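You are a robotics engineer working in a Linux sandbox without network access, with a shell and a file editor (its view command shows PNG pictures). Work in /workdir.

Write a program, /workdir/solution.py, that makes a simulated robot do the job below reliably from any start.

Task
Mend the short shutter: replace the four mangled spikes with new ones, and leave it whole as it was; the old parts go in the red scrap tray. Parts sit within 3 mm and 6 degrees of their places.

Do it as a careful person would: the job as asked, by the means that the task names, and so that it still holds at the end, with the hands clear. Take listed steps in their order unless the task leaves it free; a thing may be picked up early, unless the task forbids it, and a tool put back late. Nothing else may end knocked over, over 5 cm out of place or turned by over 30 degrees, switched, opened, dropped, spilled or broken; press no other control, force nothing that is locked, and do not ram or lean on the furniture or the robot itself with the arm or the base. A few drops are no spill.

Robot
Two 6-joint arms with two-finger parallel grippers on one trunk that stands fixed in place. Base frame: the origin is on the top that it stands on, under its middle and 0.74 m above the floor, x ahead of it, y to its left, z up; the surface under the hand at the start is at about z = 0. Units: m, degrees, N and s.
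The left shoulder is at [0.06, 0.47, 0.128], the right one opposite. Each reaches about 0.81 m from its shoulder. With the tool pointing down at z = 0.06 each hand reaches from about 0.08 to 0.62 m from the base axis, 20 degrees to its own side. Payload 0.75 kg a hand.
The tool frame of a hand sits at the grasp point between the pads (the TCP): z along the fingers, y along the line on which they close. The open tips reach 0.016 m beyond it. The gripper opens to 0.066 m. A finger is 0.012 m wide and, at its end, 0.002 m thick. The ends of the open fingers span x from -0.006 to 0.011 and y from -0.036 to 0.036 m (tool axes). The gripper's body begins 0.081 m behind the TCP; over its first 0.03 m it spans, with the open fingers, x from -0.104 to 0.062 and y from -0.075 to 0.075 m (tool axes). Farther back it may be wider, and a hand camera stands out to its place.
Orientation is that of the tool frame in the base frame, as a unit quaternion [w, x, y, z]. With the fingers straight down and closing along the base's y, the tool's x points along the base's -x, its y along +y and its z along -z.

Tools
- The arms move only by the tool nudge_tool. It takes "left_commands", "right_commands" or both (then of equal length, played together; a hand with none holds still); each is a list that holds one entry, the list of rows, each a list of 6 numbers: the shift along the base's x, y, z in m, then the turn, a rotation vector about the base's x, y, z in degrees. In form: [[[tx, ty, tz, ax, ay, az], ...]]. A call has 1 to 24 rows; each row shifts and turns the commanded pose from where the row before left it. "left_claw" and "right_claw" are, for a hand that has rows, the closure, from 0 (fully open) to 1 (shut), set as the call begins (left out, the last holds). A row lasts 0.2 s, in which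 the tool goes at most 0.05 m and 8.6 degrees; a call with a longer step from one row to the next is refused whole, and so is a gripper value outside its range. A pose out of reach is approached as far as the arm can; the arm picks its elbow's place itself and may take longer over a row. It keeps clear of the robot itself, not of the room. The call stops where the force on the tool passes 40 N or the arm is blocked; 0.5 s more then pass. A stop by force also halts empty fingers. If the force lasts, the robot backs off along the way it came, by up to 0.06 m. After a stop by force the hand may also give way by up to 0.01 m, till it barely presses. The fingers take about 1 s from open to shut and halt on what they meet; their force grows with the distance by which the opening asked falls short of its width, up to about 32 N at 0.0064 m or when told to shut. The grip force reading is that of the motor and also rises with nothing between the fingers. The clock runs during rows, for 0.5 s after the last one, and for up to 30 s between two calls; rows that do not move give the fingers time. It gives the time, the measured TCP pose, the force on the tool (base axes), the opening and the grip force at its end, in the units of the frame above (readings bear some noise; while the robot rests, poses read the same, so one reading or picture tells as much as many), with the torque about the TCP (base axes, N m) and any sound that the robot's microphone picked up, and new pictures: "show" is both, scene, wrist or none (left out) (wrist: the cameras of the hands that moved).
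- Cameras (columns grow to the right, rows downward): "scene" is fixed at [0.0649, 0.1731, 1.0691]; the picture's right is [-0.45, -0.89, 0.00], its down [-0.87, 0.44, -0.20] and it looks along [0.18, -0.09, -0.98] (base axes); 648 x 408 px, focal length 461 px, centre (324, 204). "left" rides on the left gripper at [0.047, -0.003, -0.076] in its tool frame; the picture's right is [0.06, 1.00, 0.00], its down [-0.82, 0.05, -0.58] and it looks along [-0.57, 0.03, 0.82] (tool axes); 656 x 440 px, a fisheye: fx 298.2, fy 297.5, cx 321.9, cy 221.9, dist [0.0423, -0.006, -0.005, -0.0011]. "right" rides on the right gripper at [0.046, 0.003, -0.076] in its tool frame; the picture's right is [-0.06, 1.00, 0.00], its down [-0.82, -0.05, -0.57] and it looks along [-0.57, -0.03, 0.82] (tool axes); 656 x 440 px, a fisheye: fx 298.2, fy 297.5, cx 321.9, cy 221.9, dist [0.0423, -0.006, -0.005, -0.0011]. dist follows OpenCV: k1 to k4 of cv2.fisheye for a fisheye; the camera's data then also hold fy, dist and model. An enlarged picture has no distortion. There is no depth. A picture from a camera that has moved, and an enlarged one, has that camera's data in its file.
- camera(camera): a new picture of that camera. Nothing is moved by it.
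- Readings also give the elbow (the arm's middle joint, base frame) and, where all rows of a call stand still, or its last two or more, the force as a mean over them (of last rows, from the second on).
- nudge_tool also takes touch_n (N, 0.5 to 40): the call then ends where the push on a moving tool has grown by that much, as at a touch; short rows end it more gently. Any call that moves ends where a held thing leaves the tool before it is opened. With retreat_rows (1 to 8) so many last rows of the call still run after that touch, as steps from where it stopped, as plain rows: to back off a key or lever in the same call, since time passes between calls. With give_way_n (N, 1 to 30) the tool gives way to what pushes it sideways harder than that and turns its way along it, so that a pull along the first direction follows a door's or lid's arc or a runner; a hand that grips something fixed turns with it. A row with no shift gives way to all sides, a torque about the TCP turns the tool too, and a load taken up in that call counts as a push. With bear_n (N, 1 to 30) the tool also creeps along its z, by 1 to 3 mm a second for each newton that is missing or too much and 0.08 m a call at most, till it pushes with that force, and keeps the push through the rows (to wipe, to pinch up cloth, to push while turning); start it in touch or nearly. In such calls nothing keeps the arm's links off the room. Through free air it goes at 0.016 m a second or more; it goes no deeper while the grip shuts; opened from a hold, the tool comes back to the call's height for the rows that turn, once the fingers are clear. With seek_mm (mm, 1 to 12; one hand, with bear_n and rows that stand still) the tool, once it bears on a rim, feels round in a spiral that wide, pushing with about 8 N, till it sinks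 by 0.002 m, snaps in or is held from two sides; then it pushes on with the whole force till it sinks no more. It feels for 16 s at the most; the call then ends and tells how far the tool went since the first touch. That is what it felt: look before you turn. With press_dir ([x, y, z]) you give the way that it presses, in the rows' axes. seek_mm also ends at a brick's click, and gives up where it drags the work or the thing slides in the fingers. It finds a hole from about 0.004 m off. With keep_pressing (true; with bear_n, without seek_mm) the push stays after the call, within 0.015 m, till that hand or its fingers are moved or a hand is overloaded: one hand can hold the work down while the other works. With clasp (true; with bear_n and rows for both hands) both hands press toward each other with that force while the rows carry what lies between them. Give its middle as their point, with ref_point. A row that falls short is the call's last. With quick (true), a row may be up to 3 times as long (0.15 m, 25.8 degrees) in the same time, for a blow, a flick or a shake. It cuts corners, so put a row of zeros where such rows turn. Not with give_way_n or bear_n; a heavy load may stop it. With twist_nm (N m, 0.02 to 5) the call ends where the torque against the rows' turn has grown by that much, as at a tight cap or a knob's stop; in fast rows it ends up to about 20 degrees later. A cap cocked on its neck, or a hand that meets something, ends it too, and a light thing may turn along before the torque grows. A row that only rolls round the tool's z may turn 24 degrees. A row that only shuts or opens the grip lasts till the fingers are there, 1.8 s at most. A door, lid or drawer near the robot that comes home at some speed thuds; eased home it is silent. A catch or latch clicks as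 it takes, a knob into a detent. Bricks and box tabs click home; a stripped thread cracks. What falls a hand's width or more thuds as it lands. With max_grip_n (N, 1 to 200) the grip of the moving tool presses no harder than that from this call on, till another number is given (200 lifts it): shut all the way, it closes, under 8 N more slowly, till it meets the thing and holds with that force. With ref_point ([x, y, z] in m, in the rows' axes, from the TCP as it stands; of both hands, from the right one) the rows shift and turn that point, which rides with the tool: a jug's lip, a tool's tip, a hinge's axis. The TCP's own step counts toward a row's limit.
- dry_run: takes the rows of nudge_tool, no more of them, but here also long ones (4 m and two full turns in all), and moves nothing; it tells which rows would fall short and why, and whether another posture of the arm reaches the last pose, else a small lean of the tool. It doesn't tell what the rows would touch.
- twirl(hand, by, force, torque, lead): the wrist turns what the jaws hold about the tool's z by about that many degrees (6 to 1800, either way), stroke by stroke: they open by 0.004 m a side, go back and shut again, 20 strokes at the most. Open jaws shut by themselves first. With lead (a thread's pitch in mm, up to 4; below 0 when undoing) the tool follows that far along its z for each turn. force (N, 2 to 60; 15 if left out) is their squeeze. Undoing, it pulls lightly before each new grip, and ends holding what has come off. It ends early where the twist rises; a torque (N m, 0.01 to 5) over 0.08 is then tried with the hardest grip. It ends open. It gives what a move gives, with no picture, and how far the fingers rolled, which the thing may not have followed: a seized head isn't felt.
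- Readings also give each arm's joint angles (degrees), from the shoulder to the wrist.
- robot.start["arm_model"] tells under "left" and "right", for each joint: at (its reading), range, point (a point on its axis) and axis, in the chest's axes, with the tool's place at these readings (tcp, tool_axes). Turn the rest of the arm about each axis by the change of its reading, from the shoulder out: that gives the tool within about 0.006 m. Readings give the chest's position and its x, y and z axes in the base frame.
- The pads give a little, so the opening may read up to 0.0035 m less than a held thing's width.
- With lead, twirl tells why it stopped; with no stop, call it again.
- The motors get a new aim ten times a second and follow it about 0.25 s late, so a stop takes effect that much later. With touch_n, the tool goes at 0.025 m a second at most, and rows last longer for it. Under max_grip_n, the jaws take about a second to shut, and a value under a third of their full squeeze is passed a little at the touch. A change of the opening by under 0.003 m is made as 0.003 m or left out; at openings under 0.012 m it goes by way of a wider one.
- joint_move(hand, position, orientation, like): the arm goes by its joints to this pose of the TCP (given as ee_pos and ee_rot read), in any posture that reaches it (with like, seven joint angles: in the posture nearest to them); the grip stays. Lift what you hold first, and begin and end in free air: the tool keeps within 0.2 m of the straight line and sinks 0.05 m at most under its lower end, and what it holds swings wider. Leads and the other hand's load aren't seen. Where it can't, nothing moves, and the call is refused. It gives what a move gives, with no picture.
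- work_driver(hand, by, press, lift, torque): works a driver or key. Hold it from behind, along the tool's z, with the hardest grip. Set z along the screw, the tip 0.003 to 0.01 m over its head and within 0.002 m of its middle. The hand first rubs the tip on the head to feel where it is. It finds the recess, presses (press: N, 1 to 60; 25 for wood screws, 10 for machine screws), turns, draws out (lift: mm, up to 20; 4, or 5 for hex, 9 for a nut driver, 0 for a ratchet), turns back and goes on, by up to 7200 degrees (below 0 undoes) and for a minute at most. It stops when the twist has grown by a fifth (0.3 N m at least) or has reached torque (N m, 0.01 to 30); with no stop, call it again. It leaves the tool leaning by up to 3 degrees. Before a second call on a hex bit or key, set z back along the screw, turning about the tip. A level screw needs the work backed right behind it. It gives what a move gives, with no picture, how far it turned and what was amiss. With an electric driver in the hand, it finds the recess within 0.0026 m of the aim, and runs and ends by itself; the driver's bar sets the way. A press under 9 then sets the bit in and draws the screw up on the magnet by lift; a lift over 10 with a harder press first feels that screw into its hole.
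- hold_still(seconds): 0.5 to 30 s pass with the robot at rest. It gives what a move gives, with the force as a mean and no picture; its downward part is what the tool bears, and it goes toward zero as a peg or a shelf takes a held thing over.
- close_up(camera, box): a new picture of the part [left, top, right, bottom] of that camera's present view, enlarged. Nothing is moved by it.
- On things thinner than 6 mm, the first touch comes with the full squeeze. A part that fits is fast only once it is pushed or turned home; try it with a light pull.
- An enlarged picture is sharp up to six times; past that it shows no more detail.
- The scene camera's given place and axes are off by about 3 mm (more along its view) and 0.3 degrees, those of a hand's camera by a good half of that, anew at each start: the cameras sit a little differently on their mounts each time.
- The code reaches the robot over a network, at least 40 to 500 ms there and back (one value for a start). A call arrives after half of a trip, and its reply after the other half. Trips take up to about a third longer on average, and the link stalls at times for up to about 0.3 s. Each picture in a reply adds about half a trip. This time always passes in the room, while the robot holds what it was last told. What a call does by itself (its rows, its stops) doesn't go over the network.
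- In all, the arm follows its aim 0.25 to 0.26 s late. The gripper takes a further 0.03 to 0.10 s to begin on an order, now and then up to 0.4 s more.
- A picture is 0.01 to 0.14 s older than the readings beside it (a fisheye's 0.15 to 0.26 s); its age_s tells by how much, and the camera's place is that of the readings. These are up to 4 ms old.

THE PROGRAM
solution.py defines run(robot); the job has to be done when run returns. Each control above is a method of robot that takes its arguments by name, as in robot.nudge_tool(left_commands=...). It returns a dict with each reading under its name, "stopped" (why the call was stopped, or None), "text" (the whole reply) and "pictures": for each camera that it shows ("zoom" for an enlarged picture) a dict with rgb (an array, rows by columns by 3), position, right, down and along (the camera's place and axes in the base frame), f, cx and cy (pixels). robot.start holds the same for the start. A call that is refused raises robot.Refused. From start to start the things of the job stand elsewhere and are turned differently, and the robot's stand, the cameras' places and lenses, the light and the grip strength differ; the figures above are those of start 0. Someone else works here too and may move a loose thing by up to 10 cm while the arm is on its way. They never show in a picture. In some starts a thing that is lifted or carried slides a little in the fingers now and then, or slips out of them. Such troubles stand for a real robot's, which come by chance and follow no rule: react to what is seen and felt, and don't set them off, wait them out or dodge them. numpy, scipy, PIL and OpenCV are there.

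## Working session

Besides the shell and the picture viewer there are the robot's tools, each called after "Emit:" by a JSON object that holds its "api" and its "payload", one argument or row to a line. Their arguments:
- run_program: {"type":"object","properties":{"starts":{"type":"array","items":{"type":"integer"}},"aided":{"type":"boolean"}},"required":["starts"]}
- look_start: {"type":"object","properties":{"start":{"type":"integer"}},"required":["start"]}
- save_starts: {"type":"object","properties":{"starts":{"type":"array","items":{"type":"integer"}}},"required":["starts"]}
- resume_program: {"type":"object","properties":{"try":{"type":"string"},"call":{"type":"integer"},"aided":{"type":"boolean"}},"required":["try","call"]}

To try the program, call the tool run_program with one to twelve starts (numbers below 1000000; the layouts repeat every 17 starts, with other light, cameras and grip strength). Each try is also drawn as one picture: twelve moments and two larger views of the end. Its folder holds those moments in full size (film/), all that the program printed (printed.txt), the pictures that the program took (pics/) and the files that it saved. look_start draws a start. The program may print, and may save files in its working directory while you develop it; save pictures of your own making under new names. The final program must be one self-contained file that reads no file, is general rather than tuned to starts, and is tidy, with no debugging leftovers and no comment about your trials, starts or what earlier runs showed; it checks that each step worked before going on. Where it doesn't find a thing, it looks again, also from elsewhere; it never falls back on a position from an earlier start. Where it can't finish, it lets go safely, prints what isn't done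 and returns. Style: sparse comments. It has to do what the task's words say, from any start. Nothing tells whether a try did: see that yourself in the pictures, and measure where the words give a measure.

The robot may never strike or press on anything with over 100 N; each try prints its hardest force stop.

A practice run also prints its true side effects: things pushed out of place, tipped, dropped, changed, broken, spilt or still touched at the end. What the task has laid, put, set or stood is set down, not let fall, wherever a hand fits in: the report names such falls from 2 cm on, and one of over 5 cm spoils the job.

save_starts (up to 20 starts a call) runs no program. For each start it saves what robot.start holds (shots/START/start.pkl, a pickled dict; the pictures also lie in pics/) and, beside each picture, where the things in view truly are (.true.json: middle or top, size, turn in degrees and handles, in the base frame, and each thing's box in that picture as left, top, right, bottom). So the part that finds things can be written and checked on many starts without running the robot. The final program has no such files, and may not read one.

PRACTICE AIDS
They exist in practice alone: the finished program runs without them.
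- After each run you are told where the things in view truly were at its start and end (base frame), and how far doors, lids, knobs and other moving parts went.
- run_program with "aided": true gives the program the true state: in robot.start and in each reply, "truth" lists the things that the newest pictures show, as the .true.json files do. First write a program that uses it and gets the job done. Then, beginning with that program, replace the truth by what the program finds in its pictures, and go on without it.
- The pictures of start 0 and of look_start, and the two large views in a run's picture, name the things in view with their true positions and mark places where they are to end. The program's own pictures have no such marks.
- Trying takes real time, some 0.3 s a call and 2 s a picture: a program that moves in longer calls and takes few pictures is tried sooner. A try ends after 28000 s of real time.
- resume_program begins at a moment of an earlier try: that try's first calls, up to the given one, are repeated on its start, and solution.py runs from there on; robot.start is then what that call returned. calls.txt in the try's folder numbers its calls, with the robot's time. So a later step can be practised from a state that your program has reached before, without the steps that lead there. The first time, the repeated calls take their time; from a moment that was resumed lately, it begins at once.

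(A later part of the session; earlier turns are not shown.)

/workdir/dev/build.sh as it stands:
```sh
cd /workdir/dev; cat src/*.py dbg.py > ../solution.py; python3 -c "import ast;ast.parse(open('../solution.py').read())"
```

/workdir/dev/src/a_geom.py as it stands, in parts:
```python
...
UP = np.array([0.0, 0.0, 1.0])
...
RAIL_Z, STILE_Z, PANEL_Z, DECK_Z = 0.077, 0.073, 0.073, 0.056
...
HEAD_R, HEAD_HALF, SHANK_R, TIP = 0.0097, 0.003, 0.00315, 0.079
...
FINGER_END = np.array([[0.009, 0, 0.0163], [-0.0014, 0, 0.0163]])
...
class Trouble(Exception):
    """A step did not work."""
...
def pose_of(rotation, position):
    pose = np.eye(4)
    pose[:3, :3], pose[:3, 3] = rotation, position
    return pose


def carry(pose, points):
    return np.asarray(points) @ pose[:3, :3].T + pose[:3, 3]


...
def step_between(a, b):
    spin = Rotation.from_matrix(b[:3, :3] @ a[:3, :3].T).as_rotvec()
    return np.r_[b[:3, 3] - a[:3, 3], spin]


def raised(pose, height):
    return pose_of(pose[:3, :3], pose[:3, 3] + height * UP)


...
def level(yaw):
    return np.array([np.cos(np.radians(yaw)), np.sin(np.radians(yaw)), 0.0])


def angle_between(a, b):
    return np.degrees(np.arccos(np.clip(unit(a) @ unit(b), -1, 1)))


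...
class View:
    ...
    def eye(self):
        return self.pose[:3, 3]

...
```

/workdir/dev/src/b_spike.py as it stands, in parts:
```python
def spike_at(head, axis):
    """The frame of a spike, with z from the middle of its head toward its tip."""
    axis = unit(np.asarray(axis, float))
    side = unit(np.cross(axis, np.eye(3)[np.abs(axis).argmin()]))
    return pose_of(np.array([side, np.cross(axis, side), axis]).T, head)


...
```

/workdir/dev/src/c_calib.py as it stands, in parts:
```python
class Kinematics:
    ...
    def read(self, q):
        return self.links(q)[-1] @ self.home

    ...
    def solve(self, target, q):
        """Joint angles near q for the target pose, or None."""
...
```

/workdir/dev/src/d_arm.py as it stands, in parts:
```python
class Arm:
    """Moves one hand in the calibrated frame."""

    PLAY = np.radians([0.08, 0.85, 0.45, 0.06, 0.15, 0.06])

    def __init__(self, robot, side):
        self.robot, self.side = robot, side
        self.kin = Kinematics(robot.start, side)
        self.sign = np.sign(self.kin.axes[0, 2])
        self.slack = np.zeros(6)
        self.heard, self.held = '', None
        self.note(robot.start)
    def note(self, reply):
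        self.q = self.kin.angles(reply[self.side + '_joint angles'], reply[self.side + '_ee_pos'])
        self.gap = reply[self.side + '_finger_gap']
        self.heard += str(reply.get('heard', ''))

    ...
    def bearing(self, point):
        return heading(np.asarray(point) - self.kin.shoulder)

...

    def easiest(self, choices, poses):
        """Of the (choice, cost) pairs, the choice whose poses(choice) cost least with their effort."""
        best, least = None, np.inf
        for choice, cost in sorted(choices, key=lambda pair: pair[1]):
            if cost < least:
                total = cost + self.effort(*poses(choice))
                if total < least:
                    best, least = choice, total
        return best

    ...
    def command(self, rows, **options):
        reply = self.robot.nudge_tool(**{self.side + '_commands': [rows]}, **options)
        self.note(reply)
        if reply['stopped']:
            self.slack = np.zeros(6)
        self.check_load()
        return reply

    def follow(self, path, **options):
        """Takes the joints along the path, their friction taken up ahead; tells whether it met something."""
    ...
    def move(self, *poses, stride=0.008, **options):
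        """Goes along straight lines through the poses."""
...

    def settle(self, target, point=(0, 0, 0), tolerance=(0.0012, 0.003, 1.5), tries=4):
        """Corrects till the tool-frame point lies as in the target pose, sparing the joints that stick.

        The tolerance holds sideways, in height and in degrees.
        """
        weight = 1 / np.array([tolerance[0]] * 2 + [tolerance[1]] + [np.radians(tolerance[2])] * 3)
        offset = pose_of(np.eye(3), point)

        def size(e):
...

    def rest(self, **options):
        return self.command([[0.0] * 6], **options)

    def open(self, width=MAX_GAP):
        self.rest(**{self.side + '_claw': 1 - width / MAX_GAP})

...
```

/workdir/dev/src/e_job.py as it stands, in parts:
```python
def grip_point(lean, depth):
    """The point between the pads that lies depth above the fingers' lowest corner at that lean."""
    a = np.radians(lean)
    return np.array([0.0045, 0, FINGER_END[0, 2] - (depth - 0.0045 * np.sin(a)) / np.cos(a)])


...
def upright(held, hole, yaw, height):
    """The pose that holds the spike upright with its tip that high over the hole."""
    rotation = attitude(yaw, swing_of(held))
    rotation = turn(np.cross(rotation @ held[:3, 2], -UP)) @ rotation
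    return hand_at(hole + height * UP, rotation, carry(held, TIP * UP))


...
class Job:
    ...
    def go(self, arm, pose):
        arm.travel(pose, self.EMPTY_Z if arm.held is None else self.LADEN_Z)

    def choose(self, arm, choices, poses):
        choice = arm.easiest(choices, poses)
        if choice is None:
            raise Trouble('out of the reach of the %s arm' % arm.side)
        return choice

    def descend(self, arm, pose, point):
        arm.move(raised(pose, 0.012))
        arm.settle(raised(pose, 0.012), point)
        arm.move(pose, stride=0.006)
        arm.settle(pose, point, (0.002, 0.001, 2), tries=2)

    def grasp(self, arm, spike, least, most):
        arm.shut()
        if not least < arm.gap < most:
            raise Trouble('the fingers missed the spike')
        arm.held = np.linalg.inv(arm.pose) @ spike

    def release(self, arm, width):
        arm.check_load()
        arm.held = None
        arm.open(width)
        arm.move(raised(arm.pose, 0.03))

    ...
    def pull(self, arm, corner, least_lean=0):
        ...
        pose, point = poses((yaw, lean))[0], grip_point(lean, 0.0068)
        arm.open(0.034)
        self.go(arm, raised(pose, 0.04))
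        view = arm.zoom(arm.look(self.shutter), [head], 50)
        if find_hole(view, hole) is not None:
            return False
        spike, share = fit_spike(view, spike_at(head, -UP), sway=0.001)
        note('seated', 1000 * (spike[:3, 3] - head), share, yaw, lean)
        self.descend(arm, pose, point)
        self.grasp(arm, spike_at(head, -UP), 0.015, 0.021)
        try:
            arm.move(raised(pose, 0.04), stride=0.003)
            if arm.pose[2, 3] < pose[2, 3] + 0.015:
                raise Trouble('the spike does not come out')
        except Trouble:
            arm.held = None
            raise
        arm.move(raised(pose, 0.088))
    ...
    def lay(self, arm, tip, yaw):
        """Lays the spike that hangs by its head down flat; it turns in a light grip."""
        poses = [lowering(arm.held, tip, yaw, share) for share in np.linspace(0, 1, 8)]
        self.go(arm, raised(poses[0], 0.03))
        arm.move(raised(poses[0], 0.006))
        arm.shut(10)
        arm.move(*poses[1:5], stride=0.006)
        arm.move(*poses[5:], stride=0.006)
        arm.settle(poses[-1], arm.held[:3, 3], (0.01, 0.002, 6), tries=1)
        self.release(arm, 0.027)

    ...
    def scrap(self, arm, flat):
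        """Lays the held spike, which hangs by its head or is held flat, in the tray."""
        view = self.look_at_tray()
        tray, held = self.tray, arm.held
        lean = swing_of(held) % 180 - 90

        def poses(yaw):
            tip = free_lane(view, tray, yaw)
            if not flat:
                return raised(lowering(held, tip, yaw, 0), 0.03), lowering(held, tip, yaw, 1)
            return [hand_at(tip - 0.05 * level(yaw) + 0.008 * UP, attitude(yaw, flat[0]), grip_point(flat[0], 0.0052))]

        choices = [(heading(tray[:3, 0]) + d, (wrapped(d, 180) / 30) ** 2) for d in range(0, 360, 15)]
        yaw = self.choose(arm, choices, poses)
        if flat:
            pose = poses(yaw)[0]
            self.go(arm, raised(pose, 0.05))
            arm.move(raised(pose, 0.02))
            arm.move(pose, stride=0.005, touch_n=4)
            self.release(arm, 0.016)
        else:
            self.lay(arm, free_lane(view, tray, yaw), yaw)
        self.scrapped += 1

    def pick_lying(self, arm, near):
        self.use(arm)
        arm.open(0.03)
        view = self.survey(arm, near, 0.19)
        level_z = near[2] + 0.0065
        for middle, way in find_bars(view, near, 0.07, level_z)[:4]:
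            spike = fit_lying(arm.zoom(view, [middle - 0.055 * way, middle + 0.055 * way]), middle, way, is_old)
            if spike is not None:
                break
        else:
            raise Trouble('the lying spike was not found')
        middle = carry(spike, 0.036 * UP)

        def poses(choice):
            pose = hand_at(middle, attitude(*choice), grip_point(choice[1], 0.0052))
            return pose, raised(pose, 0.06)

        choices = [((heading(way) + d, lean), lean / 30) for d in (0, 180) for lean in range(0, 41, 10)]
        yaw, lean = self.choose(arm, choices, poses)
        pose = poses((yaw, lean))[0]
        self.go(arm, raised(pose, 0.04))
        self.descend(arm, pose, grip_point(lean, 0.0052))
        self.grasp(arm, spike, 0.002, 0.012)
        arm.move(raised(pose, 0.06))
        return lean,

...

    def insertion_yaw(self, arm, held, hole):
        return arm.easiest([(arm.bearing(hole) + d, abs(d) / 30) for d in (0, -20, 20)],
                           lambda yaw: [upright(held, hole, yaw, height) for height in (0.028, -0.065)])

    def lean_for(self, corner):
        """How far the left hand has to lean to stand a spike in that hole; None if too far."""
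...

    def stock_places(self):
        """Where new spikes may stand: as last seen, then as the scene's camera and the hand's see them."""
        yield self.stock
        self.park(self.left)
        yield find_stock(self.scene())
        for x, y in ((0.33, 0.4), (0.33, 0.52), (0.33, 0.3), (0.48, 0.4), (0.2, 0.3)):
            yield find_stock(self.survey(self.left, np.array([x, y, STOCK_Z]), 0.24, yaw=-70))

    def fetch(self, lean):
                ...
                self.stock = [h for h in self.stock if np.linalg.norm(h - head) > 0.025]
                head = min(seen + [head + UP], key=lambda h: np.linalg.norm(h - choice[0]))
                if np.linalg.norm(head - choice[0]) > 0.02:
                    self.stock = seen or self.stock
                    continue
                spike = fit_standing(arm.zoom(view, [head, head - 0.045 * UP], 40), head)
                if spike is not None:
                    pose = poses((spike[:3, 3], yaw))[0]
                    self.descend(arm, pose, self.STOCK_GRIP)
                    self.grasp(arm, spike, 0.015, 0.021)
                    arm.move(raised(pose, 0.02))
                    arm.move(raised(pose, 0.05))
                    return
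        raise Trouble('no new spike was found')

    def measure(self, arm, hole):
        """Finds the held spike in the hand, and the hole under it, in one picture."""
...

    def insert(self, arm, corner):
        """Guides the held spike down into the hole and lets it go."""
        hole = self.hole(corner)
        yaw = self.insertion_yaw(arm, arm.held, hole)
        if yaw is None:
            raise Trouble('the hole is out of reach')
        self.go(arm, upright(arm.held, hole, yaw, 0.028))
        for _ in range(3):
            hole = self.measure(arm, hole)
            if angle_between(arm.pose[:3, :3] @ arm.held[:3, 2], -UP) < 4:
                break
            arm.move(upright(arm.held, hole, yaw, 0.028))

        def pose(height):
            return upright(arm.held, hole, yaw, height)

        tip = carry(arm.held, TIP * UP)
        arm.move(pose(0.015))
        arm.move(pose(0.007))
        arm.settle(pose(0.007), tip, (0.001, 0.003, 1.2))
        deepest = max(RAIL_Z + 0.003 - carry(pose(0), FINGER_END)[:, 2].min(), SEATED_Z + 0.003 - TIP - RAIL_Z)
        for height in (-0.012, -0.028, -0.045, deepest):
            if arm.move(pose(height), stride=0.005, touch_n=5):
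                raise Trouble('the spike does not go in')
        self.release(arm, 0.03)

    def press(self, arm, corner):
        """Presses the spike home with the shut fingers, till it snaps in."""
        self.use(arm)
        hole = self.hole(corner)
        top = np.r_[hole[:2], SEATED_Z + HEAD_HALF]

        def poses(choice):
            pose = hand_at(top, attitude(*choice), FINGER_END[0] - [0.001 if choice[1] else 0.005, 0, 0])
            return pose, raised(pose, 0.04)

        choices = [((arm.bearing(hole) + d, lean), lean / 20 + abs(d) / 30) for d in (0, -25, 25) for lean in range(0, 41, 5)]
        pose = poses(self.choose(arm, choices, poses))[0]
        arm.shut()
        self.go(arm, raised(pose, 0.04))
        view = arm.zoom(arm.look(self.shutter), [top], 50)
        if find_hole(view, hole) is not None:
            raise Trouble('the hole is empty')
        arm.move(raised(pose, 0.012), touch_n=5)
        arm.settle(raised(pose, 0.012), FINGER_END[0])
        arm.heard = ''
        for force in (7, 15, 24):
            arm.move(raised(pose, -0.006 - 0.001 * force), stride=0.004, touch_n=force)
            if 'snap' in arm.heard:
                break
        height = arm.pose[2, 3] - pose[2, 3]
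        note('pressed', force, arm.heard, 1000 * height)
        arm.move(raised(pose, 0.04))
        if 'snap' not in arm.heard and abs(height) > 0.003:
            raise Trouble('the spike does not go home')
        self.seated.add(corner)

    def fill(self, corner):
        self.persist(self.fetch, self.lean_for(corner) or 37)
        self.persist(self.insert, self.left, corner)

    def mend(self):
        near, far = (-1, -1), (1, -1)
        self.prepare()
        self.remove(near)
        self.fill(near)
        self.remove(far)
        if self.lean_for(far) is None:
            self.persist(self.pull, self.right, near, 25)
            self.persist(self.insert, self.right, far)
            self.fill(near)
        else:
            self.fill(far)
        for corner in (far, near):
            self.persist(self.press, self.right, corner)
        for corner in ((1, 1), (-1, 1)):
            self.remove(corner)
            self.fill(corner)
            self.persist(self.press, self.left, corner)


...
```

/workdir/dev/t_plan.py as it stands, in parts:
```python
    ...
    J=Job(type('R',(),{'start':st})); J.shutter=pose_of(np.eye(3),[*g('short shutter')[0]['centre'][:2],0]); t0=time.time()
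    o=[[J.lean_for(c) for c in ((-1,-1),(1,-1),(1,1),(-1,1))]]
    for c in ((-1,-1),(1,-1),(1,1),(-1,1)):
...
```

```bash
cd /workdir/dev; python3 - <<'EOF'
import re
p='src/d_arm.py'; s=open(p).read()
s=s.replace("PLAY = np.radians([0.08, 0.85, 0.45, 0.06, 0.15, 0.06])","PLAY = np.radians([0.1, 0.85, 0.45, 0.06, 0.2, 0.06])")
a=s.index("    def settle(self"); b=s.index("    def rest(self")
s=s[:a]+'''    def aim(self, pose, point):
        """Puts the tool-frame point where it lies in the pose, if possible without the sticky shoulder."""
        offset = pose_of(np.eye(3), point)
        weight = np.array([1, 1, 1, 0.01, 0.01, 0.01])
        for free in (np.arange(6) != 1, np.ones(6)):
            q = self.q
            for _ in range(5):
                tool, slopes = self.kin.tool(q), self.kin.slopes(q)
                error = step_between(tool @ offset, pose @ offset)
                slopes[:3] += np.cross(slopes[3:].T, tool[:3, :3] @ point).T
                slopes = slopes * weight[:, None] * free
                q = q + np.linalg.solve(slopes.T @ slopes + 1e-6 * np.eye(6), slopes.T @ (error * weight))
            if np.linalg.norm(error[3:]) < 0.05:
                break
        count = int(np.abs(q - self.q).max() / 0.025) + 1
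        self.follow(np.linspace(self.q, q, count + 1)[1:])

    def approach(self, pose, point, heights, tolerance=0.0012):
        """Comes down by these heights over the pose, till the tool-frame point is right above its place."""
        def offset():
            return carry(self.pose, point) - carry(pose, point)

        for height in heights:
            if offset()[2] > height + 0.003:
                self.aim(raised(pose, height), point)
        for _ in range(4):
            if np.linalg.norm(offset()[:2]) < tolerance and -0.003 < offset()[2] - heights[-1] < 0.005:
                break
            self.aim(raised(pose, np.clip(offset()[2], heights[-1] - 0.001, heights[-1] + 0.002)), point)
        note('approached', 1000 * offset(), np.degrees(step_between(self.pose, pose)[3:]), np.degrees(self.q))

    def bear(self, force, rows=3):
        """Sinks till the hand pushes down with that force."""
        self.command([[0.0] * 6] * rows, bear_n=force, press_dir=[0, 0, -1])
        self.slack = np.zeros(6)

'''+s[b:]
open(p,'w').write(s)

p='src/e_job.py'; s=open(p).read()
a=s.index("    def descend(self"); b=s.index("    def grasp(self")
s=s[:a]+s[b:]
s=s.replace('''        self.descend(arm, pose, point)
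        self.grasp(arm, spike_at(head, -UP), 0.015, 0.021)''','''        arm.approach(pose, point, (0.022, 0.011, 0.004))
        arm.bear(2)
        self.grasp(arm, spike_at(head, -UP), 0.015, 0.021)''')
s=s.replace("        arm.settle(poses[-1], arm.held[:3, 3], (0.01, 0.002, 6), tries=1)\n","        arm.approach(poses[-1], arm.held[:3, 3], (0,), 0.01)\n")
s=s.replace("            arm.move(pose, stride=0.005, touch_n=4)\n","            arm.approach(pose, FINGER_END[0], (0.008,), 0.005)\n            arm.bear(2)\n")
s=s.replace("        self.descend(arm, pose, grip_point(lean, 0.0052))\n","        arm.approach(pose, grip_point(lean, 0.0052), (0.022, 0.011, 0.004), 0.002)\n        arm.bear(2)\n")
s=s.replace("                    self.descend(arm, pose, self.STOCK_GRIP)\n","                    arm.approach(pose, self.STOCK_GRIP, (0.02, 0.008, 0))\n")
a=s.index("    def insertion_yaw(self"); b=s.index("    def stock_places(self")
s=s[:a]+'''    def lean_for(self, arm, corner):
        """The lean at which the hand best holds a spike for that hole; None if the hole is too far."""
        hole = self.hole(corner)

        def poses(choice):
            held = spike_at(self.STOCK_GRIP, level(0) * np.tan(np.radians(choice[0])) + UP)
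            return [upright(held, hole, choice[1], height) for height in (0.04, -0.065)]

        choices = [((lean, arm.bearing(hole) + d), ((lean - 25) / 50) ** 2 + (d / 60) ** 2)
                   for lean in range(10, 41, 3) for d in (0, -25, 25, -50, 50)]
        choice = arm.easiest(choices, poses, 0.6)
        return choice and choice[0]

'''+s[b:]
a=s.index("    def insert(self"); b=s.index("    def press(self")
s=s[:a]+'''    def insert(self, arm, corner):
        """Guides the held spike down into the hole and lets it go."""
        hole = self.hole(corner)
        yaw = self.choose(arm, [(arm.bearing(hole) + d, (d / 60) ** 2) for d in (0, -25, 25, -50, 50)],
                          lambda yaw: [upright(arm.held, hole, yaw, height) for height in (0.03, -0.065)])
        aside = 0.012 * level(yaw + 90) * np.sign(level(yaw + 90) @ (self.shutter[:3, 3] - hole))
        self.go(arm, upright(arm.held, hole + aside, yaw, 0.03))
        for _ in range(3):
            hole = self.measure(arm, hole)
            if angle_between(arm.pose[:3, :3] @ arm.held[:3, 2], -UP) < 6:
                break
            arm.move(upright(arm.held, hole + aside, yaw, 0.03))
        pose, tip = upright(arm.held, hole, yaw, 0), carry(arm.held, TIP * UP)
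        arm.aim(raised(pose, np.clip(carry(arm.pose, tip)[2] - RAIL_Z - 0.004, 0.014, 0.03)), tip)
        arm.approach(pose, tip, (0.012, 0.005), 0.001)
        for force in (4, 8):
            arm.bear(force)
            note('depth', 1000 * (carry(arm.pose, tip) - hole))
            if carry(arm.pose, tip)[2] < RAIL_Z - 0.056:
                return self.release(arm, 0.03)
        raise Trouble('the spike does not go in')

'''+s[b:]
a=s.index("        arm.move(raised(pose, 0.012), touch_n=5)"); b=s.index("        height = arm.pose[2, 3] - pose[2, 3]")
s=s[:a]+'''        arm.approach(pose, FINGER_END[0], (0.025, 0.014), 0.002)
        arm.heard = ''
        for force in (8, 16, 26):
            arm.bear(force)
            if 'snap' in arm.heard:
                break
'''+s[b:]
s=s.replace("self.lean_for(corner) or 37","self.lean_for(self.left, corner) or 40").replace("self.lean_for(far) is None","self.lean_for(self.left, far) is None")
open(p,'w').write(s)
p='src/d_arm.py'; s=open(p).read()
s=s.replace("def easiest(self, choices, poses):","def easiest(self, choices, poses, least=np.inf):").replace("best, least = None, np.inf","best = None")
open(p,'w').write(s)
s=open('t_plan.py').read().replace("J.lean_for(c)","J.lean_for(J.left,c)"); open('t_plan.py','w').write(s)
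EOF
python3 t_plan.py | cut -c1-200; sh build.sh
```

```text
0 ([[25, 37, 22, 22], (0, 0.0), (15, (0.1)), (0, 0.0), (0, 0.0)], [(35, (0.2)), (35, (0.3)), (-1, (0.2)), (19, (0.2)), ('tray', (0.0, (0.3))), ('panel', (0.0))]) 0.3s
1 ([[25, 28, 22, 16], (0, (0.2)), (25, (0.1)), (0, 0.0), (0, 0.0)], [(67, (0.4)), (67, (0.5)), (-39, (0.2)), (61, (0.2)), ('tray', (0.0, (0.1))), ('panel', (0.0))]) 0.3s
2 ([[25, 25, 22, 10], (0, (0.0)), (20, (0.0)), (0, 0.0), (0, 0.0)], [(68, (0.6)), (68, (0.7)), (57, (0.4)), (57, (0.5)), ('tray', (0.0, (0.2))), ('panel', (0.0))]) 0.3s
3 ([[25, 37, 22, 22], (0, 0.0), (15, (0.1)), (0, 0.0), (0, 0.0)], [(42, (0.2)), (42, (0.4)), (3, (0.2)), (23, (0.2)), ('tray', (0.0, (0.2))), ('panel', (0.0))]) 0.3s
4 ([[37, None, 25, 22], (0, 0.0), (0, (0.0)), (0, (0.0)), (0, 0.0)], [(12, (0.4)), (12, (0.5)), (2, (0.3)), (22, (0.2)), ('tray', (0.0, (0.3))), ('panel', (0.0))]) 0.8s
5 ([[25, 37, 22, 22], (0, 0.0), (15, (0.1)), (0, 0.0), (0, 0.0)], [(16, (0.2)), (16, (0.4)), (-39, (0.0)), (21, (0.1)), ('tray', (0.0, (0.2))), ('panel', (0.0))]) 0.3s
6 ([[25, 37, 22, 22], (0, 0.0), (15, (0.1)), (0, 0.0), (0, 0.0)], [(43, (0.6)), (43, (0.7)), (23, (0.3)), (43, (0.2)), ('tray', (0.0, (0.4))), ('panel', (0.0))]) 0.3s
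7 ([[25, 37, 22, 22], (0, 0.0), (15, (0.1)), (0, 0.0), (0, 0.0)], [(46, (0.3)), (46, (0.4)), (-54, (0.1)), (26, (0.3)), ('tray', (0.0, (0.2))), ('panel', (0.0))]) 0.3s
8 ([[25, 37, 22, 22], (0, 0.0), (15, (0.1)), (0, 0.0), (0, 0.0)], [(7, (0.0)), (27, (0.0)), (12, (0.0)), (32, (0.0)), ('tray', (0.0, (0.4))), ('panel', (0.0))]) 0.3s
9 ([[25, 37, 22, 22], (0, 0.0), (15, (0.1)), (0, 0.0), (0, 0.0)], [(-24, (0.0)), (36, (0.0)), (-26, (0.0)), (34, (0.0)), ('tray', (0.0, (0.2))), ('panel', (0.0))]) 0.2s
10 ([[25, 37, 22, 22], (0, 0.0), (15, (0.1)), (0, 0.0), (0, 0.0)], [(9, (0.0)), (29, (0.0)), (10, (0.0)), (30, (0.0)), ('tray', (0.0, (0.2))), ('panel', (0.0))]) 0.2s
11 ([[37, None, 25, 22], (0, 0.0), (0, (0.0)), (0, (0.0)), (0, 0.0)], [(-72, (0.2)), (28, (0.2)), (-47, (0.1)), (13, (0.1)), ('tray', (0.0, (0.3))), ('panel', (0.0))]) 0.7s
12 ([[28, None, 25, 22], (0, 0.0), (5, (0.1)), (0, 0.0), (0, 0.0)], [(4, (0.4)), (4, (0.5)), (15, (0.1)), (15, (0.3)), ('tray', (0.0, (0.3))), ('panel', (0.0))]) 0.7s
13 ([[28, None, 25, 22], (0, 0.0), (5, (0.2)), (0, 0.0), (0, 0.0)], [(11, (0.2)), (31, (0.2)), (-41, (0.1)), (19, (0.2)), ('tray', (345.0, (0.2))), ('panel', (0.0))]) 0.6s
14 ([[25, 28, 22, 16], (0, (0.2)), (25, (0.1)), (0, 0.0), (0, 0.0)], [(-29, (0.0)), (-49, (0.0)), (-27, (0.0)), (-47, (0.0)), ('tray', (0.0, (0.2))), ('panel', (0.0))]) 0.3s
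15 ([[25, 37, 22, 22], (0, 0.0), (15, (0.1)), (0, 0.0), (0, 0.0)], [(51, (0.5)), (51, (0.6)), (28, (0.2)), (48, (0.2)), ('tray', (0.0, (0.4))), ('panel', (0.0))]) 0.3s
16 ([[37, None, 25, 22], (0, 0.0), (0, (0.0)), (0, (0.0)), (0, 0.0)], [(10, (0.3)), (10, (0.4)), (-83, (0.1)), (-3, (0.4)), ('tray', (0.0, (0.3))), ('panel', (0.0))]) 0.8s
```

Emit:
{"api": "run_program", "payload": {
  "starts": [0],
  "aided": true
}}

```text
start 0: the program ran to its end; ended at 150 s after 100 calls; force stops 0; side effects: spike is still touched; picture: runs/011_start0/film.png
truly, at the start (base frame, m): short shutter middle [0.348, 0.1, 0.067], turned -90.0 degrees; blue spike middle [0.252, 0.382, 0.045], turned -94.0 degrees; blue spike middle [0.301, 0.378, 0.045], turned -94.0 degrees; blue spike middle [0.353, 0.374, 0.045], turned -94.0 degrees; blue spike middle [0.407, 0.37, 0.045], turned -94.0 degrees; mangled spike middle [0.258, 0.24, 0.046], turned -90.0 degrees; mangled spike middle [0.438, 0.24, 0.046], turned -90.0 degrees; mangled spike middle [0.258, -0.04, 0.046], turned -90.0 degrees; mangled spike middle [0.438, -0.04, 0.046], turned -90.0 degrees; spike tray top [0.325, -0.214, 0.004], turned -78.0 degrees; tank cover middle [0.433, -0.425, 0.02], turned -90.0 degrees; thumb nut middle [0.288, -0.452, 0.008], turned -90.0 degrees; thumb nut middle [0.288, -0.51, 0.008], turned -90.0 degrees; thumb nut middle [0.288, -0.394, 0.008], turned -90.0 degrees; paint tank middle [0.328, -0.645, 0.071], turned -90.0 degrees; thumb nut middle [0.288, -0.336, 0.008], turned -90.0 degrees
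truly, at the end (base frame, m): short shutter middle [0.348, 0.1, 0.067], turned -90.0 degrees; blue spike middle [0.251, 0.382, 0.045], turned -95.0 degrees; blue spike middle [0.301, 0.377, 0.045], turned -95.0 degrees; blue spike middle [0.352, 0.373, 0.045], turned -95.0 degrees; blue spike middle [0.277, 0.497, 0.25], turned -99.0 degrees; mangled spike middle [0.258, 0.24, 0.046], turned -90.0 degrees; mangled spike middle [0.438, 0.24, 0.046], turned -90.0 degrees; mangled spike middle [0.328, -0.236, 0.011], turned 118.0 degrees; mangled spike middle [0.438, -0.04, 0.046], turned -90.0 degrees; spike tray top [0.325, -0.214, 0.004], turned -78.0 degrees; paint tank middle [0.328, -0.645, 0.071], turned -90.0 degrees; thumb nut middle [0.288, -0.51, 0.008], turned -90.0 degrees; thumb nut middle [0.288, -0.452, 0.008], turned -90.0 degrees; thumb nut middle [0.288, -0.394, 0.008], turned -90.0 degrees; flat brown box inner wall middle [0.303, 0.546, 0.002], turned to -0.0 degrees (shut 90.0, open 0.0); drilled block middle [0.328, 0.375, 0.02], turned -95.0 degrees
truly, parts that move: flat brown box inner wall turns from 90 (shut) to 0 (open) degrees: -0 at the start, -0 to -0 on the way, -0 at the end; flat brown box wall top turns from 90 (shut) to 0 (open) degrees: -0 at the start, -0 to -0 on the way, -0 at the end; flat brown box front wall turns from 90 (shut) to 0 (open) degrees: -0 at the start, -0 to -0 on the way, -0 at the end; flat brown box left front ear turns from 90 (shut) to 0 (open) degrees: -0 at the start, -0 to -0 on the way, -0 at the end; flat brown box right front ear turns from 90 (shut) to 0 (open) degrees: -0 at the start, -0 to -0 on the way, -0 at the end
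Not finished: the spike does not go in
```

```bash
cd /workdir; cut -c1-170 runs/011_start0/log.txt | grep -v truth | sed -n '28,105p'
```

```text
== pull right (-1, -1)
    17 r t 34.50 n 1 p [381.4 -25.  193.4] yaw 88 ln 29.6 F [4.3, 4.9, -2.0] g 0.03   
    18 r t 37.20 n 10 p [262.1 -34.7 141.4] yaw 66 ln 0.9 F [1.1, 2.2, 7.0] g 0.03   
    19 r t 38.00 n 1 p [262.3 -35.  140.4] yaw 66 ln 1.0 F [0.4, 2.4, 4.5] g 0.03   
  look v008_r True 370 0.99 [-0.33  0.54  0.5  -0.    0.01  0.04] 1.01
  zoom v009_z
seated [-0.16  0.18  1.51] 1.00 64.95 0
    21 r t 40.00 n 5 p [262.  -34.6 113.6] yaw 65 ln 1.2 F [1.1, 4.2, 5.7] g 0.03   
    22 r t 41.10 n 2 p [265.  -35.1 104.4] yaw 65 ln 2.0 F [1.5, 5.8, 4.7] g 0.03   
    23 r t 42.10 n 2 p [263.3 -34.3  99. ] yaw 65 ln 2.5 F [2.0, 3.9, 5.8] g 0.03   
approached [-0.47  0.16  5.27] [-2.31  0.89 -0.14] [66.08 25.14 80.23 -2.91 72.85  2.8 ]
    24 r t 43.30 n 3 p [263.1 -33.9  95.8] yaw 65 ln 2.7 F [0.2, 3.3, 4.8] g 0.03   
    25 r t 44.50 n 1 p [263.9 -34.1  95.6] yaw 65 ln 2.7 F [1.6, 1.0, 7.6] g 0.02   
    26 r t 47.80 n 13 p [262.1 -35.  116.9] yaw 65 ln 1.5 F [-3.6, -8.7, -5.9] g 0.02 HEARD pop  
    27 r t 50.20 n 9 p [265.7 -31.5 183.1] yaw 65 ln 0.0 F [-0.7, -0.9, -8.3] g 0.02   
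== scrap right None
    28 r t 52.90 n 10 p [ 318.1 -246.9  226. ] yaw 70 ln 11.0 F [8.9, 8.7, 4.1] g 0.02   
    29 r t 53.70 n 1 p [ 318.  -246.9  225.9] yaw 70 ln 11.0 F [8.8, 8.4, 4.8] g 0.02   
  look v010_r True 312 1.00 [-0.17 -0.08 -0.84 -0.04 -0.08 -0.02] 0.87
== lay right [ 0.38 -0.22  0.  ] 9.00
    30 r t 59.70 n 24 p [ 325.5 -234.6  135.1] yaw 8 ln 45.9 F [-0.4, 1.2, 5.3] g 0.02   
    31 r t 60.50 n 1 p [ 324.6 -234.8  106.7] yaw 8 ln 45.2 F [0.1, 2.3, 5.6] g 0.02   
    32 r t 61.90 n 4 p [ 326.  -231.2   81.3] yaw 9 ln 44.7 F [0.1, 2.5, 5.9] g 0.02   
    33 r t 63.20 n 1 p [ 325.8 -231.4   80.8] yaw 9 ln 44.6 F [-0.6, -0.2, 4.0] g 0.02   
    34 r t 66.30 n 12 p [ 305.2 -232.7   53.7] yaw 9 ln 29.5 F [-6.2, -7.3, 2.0] g 0.02   
    35 r t 69.00 n 10 p [ 294.5 -237.1   28. ] yaw 9 ln 17.1 F [-6.8, -7.6, 1.6] g 0.02   
approached [ 0.14 -1.17  1.04] [0.02 0.1  0.31] [ 52.9    1.6  132.51 -23.6   35.6   61.7 ]
    36 r t 70.40 n 1 p [ 295.3 -237.8   28.2] yaw 9 ln 17.2 F [2.6, 1.9, 1.1] g 0.03   
    37 r t 71.80 n 4 p [ 295.4 -235.7   57. ] yaw 9 ln 16.6 F [-0.2, -0.2, -9.0] g 0.03   
== fetch 25
== park right
    38 r t 75.50 n 15 p [ 302.  -503.1  279. ] yaw -0 ln 5.0 F [-7.5, 1.4, -8.3] g 0.03   
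    39 l t 76.70 n 1 p [298.6 498.5 291.8] yaw -0 ln 6.0 F [2.4, -0.4, 1.3] g 0.04   
    40 l t 79.60 n 11 p [413.5 373.4 117.6] yaw 4 ln 23.8 F [1.4, 0.3, 6.2] g 0.04   
    41 l t 80.50 n 1 p [413.5 373.3 116.4] yaw 4 ln 23.7 F [0.8, 0.2, 5.6] g 0.04   
  look v011_l True 78 1.00 [ 1.21 -0.79  0.68 -0.11 -0.05  0.06] 1.19
  zoom v012_z
standing [0.94 1.3  1.51] 1.00 1.00
    43 l t 82.10 n 3 p [414.6 370.8 110.6] yaw 4 ln 25.0 F [3.2, -0.6, 4.9] g 0.04   
    44 l t 83.70 n 5 p [414.3 371.2  98.9] yaw 4 ln 27.0 F [3.1, -2.9, 4.7] g 0.04   
    45 l t 84.70 n 2 p [414.1 371.9  93.1] yaw 4 ln 25.3 F [-9.0, 5.4, -1.2] g 0.04   
approached [-0.28  0.48  2.33] [0.11 0.28 0.45] [ 23.1   -5.41 127.71 -21.2   35.71  39.5 ]
    46 l t 86.00 n 1 p [414.9 371.8  93.9] yaw 4 ln 25.3 F [-6.6, 2.0, 2.5] g 0.02   
    47 l t 87.20 n 3 p [413.  371.5 108.1] yaw 4 ln 24.9 F [2.4, 0.9, -9.2] g 0.02   
    48 l t 88.90 n 5 p [415.  371.6 141.2] yaw 4 ln 25.0 F [1.5, 0.2, -9.3] g 0.02   
== insert left (-1, -1)
    49 l t 93.20 n 18 p [277.2 -36.4 192.4] yaw -69 ln 27.9 F [-6.8, 17.5, -5.5] g 0.02   
    50 l t 94.00 n 1 p [277.2 -36.6 192.5] yaw -69 ln 27.9 F [-5.9, 15.9, -5.3] g 0.02   
  look v013_l True 195 0.98 [-2.06  1.18 -1.15 -0.03  0.01 -0.1 ] 4.10
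  zoom v014_z
held [5.03 0.23 8.41] 26.50 -0.22 0.92 0.81
hole [ 0.44 -0.27  0.  ]
    52 l t 95.50 n 3 p [263.  -38.  184.7] yaw -69 ln 27.1 F [0.1, 1.3, 2.4] g 0.02   
    53 l t 96.60 n 2 p [261.2 -39.4 178.5] yaw -68 ln 27.3 F [2.4, -2.2, 5.5] g 0.02   
    54 l t 97.60 n 2 p [260.4 -38.3 170.1] yaw -68 ln 27.2 F [0.4, -3.4, 5.7] g 0.02   
    55 l t 98.40 n 1 p [260.7 -37.8 169.5] yaw -68 ln 27.1 F [0.0, -2.3, 5.2] g 0.02   
    56 l t 99.30 n 1 p [263.1 -37.7 168.7] yaw -68 ln 27.5 F [1.6, -4.5, 4.9] g 0.02   
    57 l t 100.20 n 1 p [261.6 -37.5 168.3] yaw -68 ln 27.2 F [-5.9, 13.5, -5.1] g 0.02   
approached [-0.77  0.51  2.51] [ 0.72  0.07 -0.08] [70.11 20.51 77.63 -3.4  54.42  1.9 ]
    58 l t 101.40 n 3 p [263.  -40.  168.9] yaw -68 ln 28.0 F [0.0, -2.5, 5.5] g 0.02   
depth [ 1.16 -3.09  3.11]
    59 l t 102.60 n 3 p [263.1 -39.4 159.3] yaw -68 ln 28.0 F [0.3, -3.9, 5.6] g 0.02   
depth [ 1.05 -2.59 -6.45]
TROUBLE insert the spike does not go in
== withdraw left
    60 l t 104.10 n 4 p [263.5 -40.2 183.6] yaw -68 ln 27.1 F [-1.2, 2.1, -7.5] g 0.02   
== insert left (-1, -1)
    61 l t 105.30 n 3 p [273.1 -33.4 192. ] yaw -68 ln 26.0 F [-3.4, 7.2, -6.3] g 0.02   
    62 l t 106.10 n 1 p [273.2 -33.4 192.4] yaw -68 ln 26.1 F [-3.0, 7.0, -5.7] g 0.02   
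  look v015_l True 192 0.99 [-0.08  0.04 -0.27 -0.03 -0.05 -0.02] 0.53
  zoom v016_z
held [4.97 0.18 8.5 ] 27.10 -0.08 0.86 0.82
hole [ 0.56 -0.08 -0.  ]
    64 l t 107.50 n 2 p [264.8 -39.1 189. ] yaw -68 ln 26.9 F [5.7, -11.3, 5.4] g 0.02   
    65 l t 108.50 n 2 p [261.3 -39.1 177.5] yaw -68 ln 26.9 F [4.4, -9.6, 3.9] g 0.02   
    66 l t 109.60 n 2 p [261.5 -38.3 170.7] yaw -68 ln 27.0 F [3.9, -11.0, 3.8] g 0.02   
    67 l t 110.40 n 1 p [262.8 -38.3 168.4] yaw -68 ln 27.2 F [3.1, -13.0, 3.6] g 0.02   
approached [0.41 0.31 2.59] [ 0.09  0.13 -0.02] [70.05 20.74 77.22 -3.49 54.6   1.8 ]
```

```bash
cd /workdir/dev; python3 - <<'EOF'
p='src/d_arm.py'; s=open(p).read()
s=s.replace("def approach(self, pose, point, heights, tolerance=0.0012):","def approach(self, pose, point, heights, tolerance=0.0015):")
s=s.replace('''        for _ in range(4):
            if np.linalg.norm(offset()[:2]) < tolerance and -0.003 < offset()[2] - heights[-1] < 0.005:
                break
            self.aim(raised(pose, np.clip(offset()[2], heights[-1] - 0.001, heights[-1] + 0.002)), point)
''','''        for _ in range(4):
            if np.linalg.norm(offset()[:2]) < tolerance and abs(offset()[2] - heights[-1]) < 0.0035:
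                break
            self.aim(raised(pose, np.clip(offset()[2] - 0.001, heights[-1] - 0.002, heights[-1])), point)
''')
s=s.replace('''    def bear(self, force, rows=3):
        """Sinks till the hand pushes down with that force."""
        self.command([[0.0] * 6] * rows, bear_n=force, press_dir=[0, 0, -1])''','''    def bear(self, force, depth=0.015):
        """Sinks by about that depth, or till the hand pushes down with that force."""
        self.command([[0.0] * 6] * min(int(depth / 0.003) + 2, 24), bear_n=force, press_dir=[0, 0, -1])''')
open(p,'w').write(s)
p='src/e_job.py'; s=open(p).read()
s=s.replace('''        arm.approach(pose, tip, (0.012, 0.005), 0.001)
        for force in (4, 8):
            arm.bear(force)
''','''        arm.approach(pose, tip, (0.013, 0.006))
        arm.aim(raised(pose, -0.006), tip)
        note('entry', 1000 * (carry(arm.pose, tip) - hole))
        for force in (4, 8):
            arm.bear(force, carry(arm.pose, tip)[2] - RAIL_Z + 0.07)
''')
s=s.replace("            arm.bear(force)\n            if 'snap'","            arm.bear(force, 0.018)\n            if 'snap'")
open(p,'w').write(s)
EOF
sh build.sh
```

```text
(no output)
```

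Emit:
{"api": "run_program", "payload": {
  "starts": [0],
  "aided": true
}}

```text
start 0: the program ran to its end; ended at 531 s after 303 calls; force stops 0; side effects: none; picture: runs/012_start0/film.png
truly, at the start (base frame, m): short shutter middle [0.348, 0.1, 0.067], turned -90.0 degrees; blue spike middle [0.252, 0.382, 0.045], turned -94.0 degrees; blue spike middle [0.301, 0.378, 0.045], turned -94.0 degrees; blue spike middle [0.353, 0.374, 0.045], turned -94.0 degrees; blue spike middle [0.407, 0.37, 0.045], turned -94.0 degrees; mangled spike middle [0.258, 0.24, 0.046], turned -90.0 degrees; mangled spike middle [0.438, 0.24, 0.046], turned -90.0 degrees; mangled spike middle [0.258, -0.04, 0.046], turned -90.0 degrees; mangled spike middle [0.438, -0.04, 0.046], turned -90.0 degrees; spike tray top [0.325, -0.214, 0.004], turned -78.0 degrees; tank cover middle [0.433, -0.425, 0.02], turned -90.0 degrees; thumb nut middle [0.288, -0.452, 0.008], turned -90.0 degrees; thumb nut middle [0.288, -0.51, 0.008], turned -90.0 degrees; thumb nut middle [0.288, -0.394, 0.008], turned -90.0 degrees; paint tank middle [0.328, -0.645, 0.071], turned -90.0 degrees; thumb nut middle [0.288, -0.336, 0.008], turned -90.0 degrees
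truly, at the end (base frame, m): short shutter middle [0.348, 0.1, 0.067], turned -90.0 degrees; blue spike middle [0.258, 0.24, 0.046], turned -144.0 degrees; blue spike middle [0.438, 0.24, 0.046], turned -157.0 degrees; blue spike middle [0.438, -0.04, 0.046], turned -105.0 degrees; blue spike middle [0.258, -0.04, 0.046], turned -170.0 degrees; mangled spike middle [0.33, -0.242, 0.011], turned 109.0 degrees; mangled spike middle [0.327, -0.184, 0.011], turned 102.0 degrees; mangled spike middle [0.327, -0.227, 0.011], turned -90.0 degrees; mangled spike middle [0.323, -0.211, 0.011], turned -95.0 degrees; spike tray top [0.328, -0.214, 0.004], turned -78.0 degrees; paint tank middle [0.328, -0.645, 0.071], turned -90.0 degrees; thumb nut middle [0.288, -0.51, 0.008], turned -90.0 degrees; thumb nut middle [0.288, -0.452, 0.008], turned -90.0 degrees; flat brown box inner wall middle [0.303, 0.546, 0.002], turned to -0.0 degrees (shut 90.0, open 0.0); drilled block middle [0.326, 0.375, 0.02], turned -95.0 degrees; flat brown box wall top middle [0.303, 0.575, 0.002], turned to -0.0 degrees (shut 90.0, open 0.0)
truly, parts that move: flat brown box inner wall turns from 90 (shut) to 0 (open) degrees: -0 at the start, -0 to -0 on the way, -0 at the end; flat brown box wall top turns from 90 (shut) to 0 (open) degrees: -0 at the start, -0 to -0 on the way, -0 at the end; flat brown box front wall turns from 90 (shut) to 0 (open) degrees: -0 at the start, -0 to -0 on the way, -0 at the end; flat brown box left front ear turns from 90 (shut) to 0 (open) degrees: -0 at the start, -0 to -0 on the way, -0 at the end; flat brown box right front ear turns from 90 (shut) to 0 (open) degrees: -0 at the start, -0 to -0 on the way, -0 at the end
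```

```bash
cd /workdir; cp -r dev/src dev/src_v1; grep -v -E '^ +[0-9]+ [lr] t|truth|zoom|look|park' runs/012_start0/log.txt | cut -c1-130; grep -E 'HEARD|STOP|SHORT' runs/012_start0/log.txt | cut -c1-150
```

```text
  scene v001_s
== calibrate left
== calibrate right
== pull right (-1, -1)
seated [-0.11  0.17  1.38] 1.00 64.95 0
approached [-0.92 -0.7   3.21] [ 0.05 -0.16  0.24] [66.13 26.92 77.73 -2.99 76.12  3.2 ]
== scrap right None
== lay right [ 0.38 -0.22  0.  ] 9.00
approached [-0.41 -1.24 -0.3 ] [ 0.27 -0.02  0.16] [ 53.18   1.91 132.86 -23.91  35.38  62.  ]
== fetch 25
standing [-0.23  1.47  2.29] 1.00 0.98
approached [0.88 0.15 2.7 ] [ 0.16  0.74 -0.23] [ 23.37  -5.4  127.79 -22.31  35.4   41.3 ]
== insert left (-1, -1)
held [5.34 0.17 8.36] 27.10 0.80 0.90 0.82
hole [ 0.92 -0.28 -0.  ]
approached [-0.21 -0.48  4.  ] [ 1.25  0.54 -0.15] [69.74 19.67 79.   -2.39 52.61  1.4 ]
entry [ 0.83  0.73 -4.87]
depth [ -0.33   0.   -39.44]
depth [  0.04  -1.55 -63.16]
== pull right (1, -1)
seated [-0.84  0.13  1.4 ] 0.92 48.48 15
approached [-0.79  0.13  4.48] [-0.85  0.48  0.05] [49.42 36.27 62.58 -2.6  65.89  2.7 ]
== scrap right None
== lay right [ 0.38 -0.2   0.  ] 9.00
approached [-1.08 -0.64  0.83] [ 0.12 -0.23  0.47] [ 56.3    4.42 128.75 -23.39  37.72  64.7 ]
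== fetch 37
standing [ 3.8  -3.93  0.92] 1.00 0.98
approached [ 0.4   0.53 -0.94] [-1.32  1.27 -1.05] [  1.1  -13.65 141.64  46.09  39.99 -92.3 ]
== insert left (1, -1)
held [-0.8   1.19 12.44] 32.37 -3.65 0.79 0.59
hole [ 1.16  0.95 -0.  ]
approached [0.34 0.75 5.62] [0.36 0.52 0.07] [56.01 34.39 56.31 -8.   56.11  3.2 ]
entry [ 0.07  0.29 -4.52]
depth [ 2.7  -4.24 -5.1 ]
depth [ 3.42 -5.51 -5.21]
TROUBLE insert the spike does not go in
== withdraw left
== insert left (1, -1)
held [1.83 0.   7.  ] 37.70 0.82 0.84 0.76
hole [ 1.28  0.   -0.  ]
held [2.62 1.51 7.63] 28.82 -3.83 0.81 0.53
hole [ 0.07  0.18 -0.  ]
TROUBLE insert the spike or its hole is not in sight
== withdraw left
== insert left (1, -1)
held [2.95 0.97 6.72] 30.38 -2.29 0.80 0.65
hole [1.56 0.27 0.  ]
held [2.16 0.11 6.34] 38.16 0.48 0.92 0.79
hole [-0.2  0.  -0. ]
held [1.52 1.12 9.2 ] 29.57 -2.75 0.81 0.59
hole [ 0.04  0.25 -0.  ]
approached [0.46 0.58 5.76] [-0.17  0.12 -0.05] [55.66 39.06 47.26 -6.61 63.97  2.5 ]
entry [ 2.05 -3.24 -4.12]
depth [ 3.26 -4.83 -4.35]
depth [ 4.96 -6.71 -4.64]
TROUBLE insert the spike does not go in
== withdraw left
== insert left (1, -1)
held [ 0.58 -0.32  8.47] 41.43 2.12 0.84 0.70
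hole [ 1.16  0.08 -0.  ]
held [2.15 0.97 7.49] 34.04 -2.07 0.81 0.57
hole [-0.08  0.4  -0.  ]
held [1.95 0.11 6.02] 41.79 0.68 0.95 0.76
hole [ 0.  -0.2  0. ]
approached [ 0.57 -0.27  7.75] [-0.21  0.15  0.14] [54.51 30.87 66.4  -2.6  40.81  1.1 ]
entry [-0.19  0.86 -5.31]
depth [  0.79  -1.   -35.97]
depth [  1.97  -2.83 -57.08]
== press right (1, -1)
approached [ 0.68 -0.03 13.64] [-0.61  0.5  -0.38] [49.39 41.68 48.56 -2.7  79.67  2.2 ]
pressed 16 snap 1.11
== press right (-1, -1)
approached [-0.63 -0.59 13.33] [-0.08  0.05 -0.11] [66.1  25.94 75.33 -3.   79.4   2.9 ]
pressed 8 snap 0.46
== pull left (1, 1)
seated [-0.65 -0.63  2.4 ] 1.00 -30.84 0
approached [ 0.79 -0.57  6.53] [1.03 1.29 0.23] [32.3  19.78 88.19 -2.5  70.2   0.9 ]
== lay left [ 0.35 -0.    0.07] -90.20
approached [0.57 0.25 0.5 ] [-0.24  0.07 -0.08] [ 49.52  18.95  91.89  10.31  57.01 -46.9 ]
== pick_lying right [0.35 0.05 0.07]
lying [350.36  95.57  82.5 ] -90.50 0.97 0.85
lying [348.36  25.57  82.5 ] 87.50 0.16 0.60
approached [-0.62 -0.71  3.87] [-0.08  0.2   0.04] [ 58.98  41.8   54.21   8.29  67.9  -32.  ]
== scrap right (20,)
approached [0.84 0.09 8.19] [-2.39  0.96 -0.57] [ 54.03   9.27 121.84 -26.4   34.57  64.3 ]
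== fetch 22
standing [-1.17  2.43  2.53] 1.00 0.98
approached [-0.25  0.24  1.2 ] [ 0.36  0.38 -0.19] [ 30.51 -24.95 144.82 -18.79  41.08  40.6 ]
== insert left (1, 1)
held [3.87 0.18 7.2 ] 20.53 -0.14 0.87 0.81
hole [ 0.2  0.4 -0. ]
approached [ 0.71 -0.86  7.02] [ 0.76  1.26 -0.08] [ 32.75   3.28 100.09  -3.42  54.4    2.  ]
entry [ 1.07  0.61 -6.4 ]
depth [  0.47  -0.25 -43.12]
depth [  1.13  -1.01 -64.54]
== press left (1, 1)
approached [ 0.8  -0.24 14.44] [ 0.69  1.15 -0.01] [32.44 18.68 86.31 -2.78 73.42  1.4 ]
pressed 8 snap 1.85
== pull left (-1, 1)
seated [ 0.35 -0.5   1.47] 1.00 -48.33 0
approached [-0.38  1.23  2.89] [0.65 0.61 0.08] [ 50.54  -4.22 121.26  -2.78  61.69   1.9 ]
== lay left [ 0.35 -0.    0.07] -90.20
approached [-0.31  0.99  0.81] [-0.08  0.15  0.24] [ 49.43  18.61  92.57  10.51  56.48 -47.5 ]
== pick_lying right [0.35 0.05 0.07]
lying [351.86  94.07  82.5 ] -91.75 1.00 0.88
lying [353.86  33.07  82.5 ] 94.25 0.25 0.74
approached [-0.73  0.01  1.82] [-0.49  0.07  0.05] [ 58.76  41.48  55.25   8.79  66.96 -32.5 ]
== scrap right (20,)
approached [ 1.12 -0.48 10.01] [ 0.04  0.31 -0.23] [ 47.49   3.98 128.46 -25.31  33.89  57.1 ]
== fetch 19
standing [-0.59  1.77  2.18] 1.00 1.00
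approached [0.2  0.16 0.49] [ 0.44  0.38 -0.25] [ 41.31 -29.91 147.5  -22.79  52.31  68.2 ]
== insert left (-1, 1)
held [4.51 0.17 6.4 ] 20.41 2.55 0.94 0.82
hole [ 0.18 -0.34 -0.  ]
approached [ 0.25 -0.69  6.94] [0.87 0.67 0.07] [ 48.97 -22.2  126.3    0.38  54.1   -0.6 ]
entry [-1.16  0.11 -6.79]
depth [  0.19   0.38 -45.13]
depth [  1.64  -0.75 -66.28]
== press left (-1, 1)
approached [-0.02  0.13 12.64] [ 1.31  1.07 -0.08] [ 50.52  -6.32 119.46  -2.69  64.79   2.  ]
pressed 8 snap 1.30
== withdraw left
    27 r t 49.70 n 14 p [262.9 -35.2 121.9] yaw 65 ln 1.5 F [0.5, 0.0, -8.1] g 0.02 HEARD pop  
    72 r t 133.40 n 14 p [442.1 -37.7 124.8] yaw 48 ln 13.8 F [-5.2, -6.4, -0.7] g 0.02 HEARD pop  
    155 r t 272.50 n 7 p [446.1 -35.1 105.5] yaw 49 ln 11.8 F [4.6, 7.2, 20.7] g 0.00 HEARD snap  
    163 r t 283.20 n 7 p [262.7 -35.6 103.8] yaw 65 ln 1.0 F [1.2, 3.9, 15.2] g 0.00 HEARD snap  
    175 l t 305.20 n 13 p [445.6 239.8 123.4] yaw -31 ln 0.9 F [-2.4, 0.2, -7.6] g 0.02 HEARD pop  
    231 l t 405.50 n 7 p [446.5 239.1 105.2] yaw -31 ln 1.6 F [2.5, -2.5, 17.3] g 0.00 HEARD snap  
    242 l t 422.20 n 14 p [264.8 240.2 125. ] yaw -48 ln 1.2 F [-0.5, -1.6, -8.7] g 0.02 HEARD pop  
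    299 l t 523.60 n 7 p [265.3 239.1 104.6] yaw -48 ln 2.1 F [1.3, -0.8, 12.7] g 0.00 HEARD snap  
```

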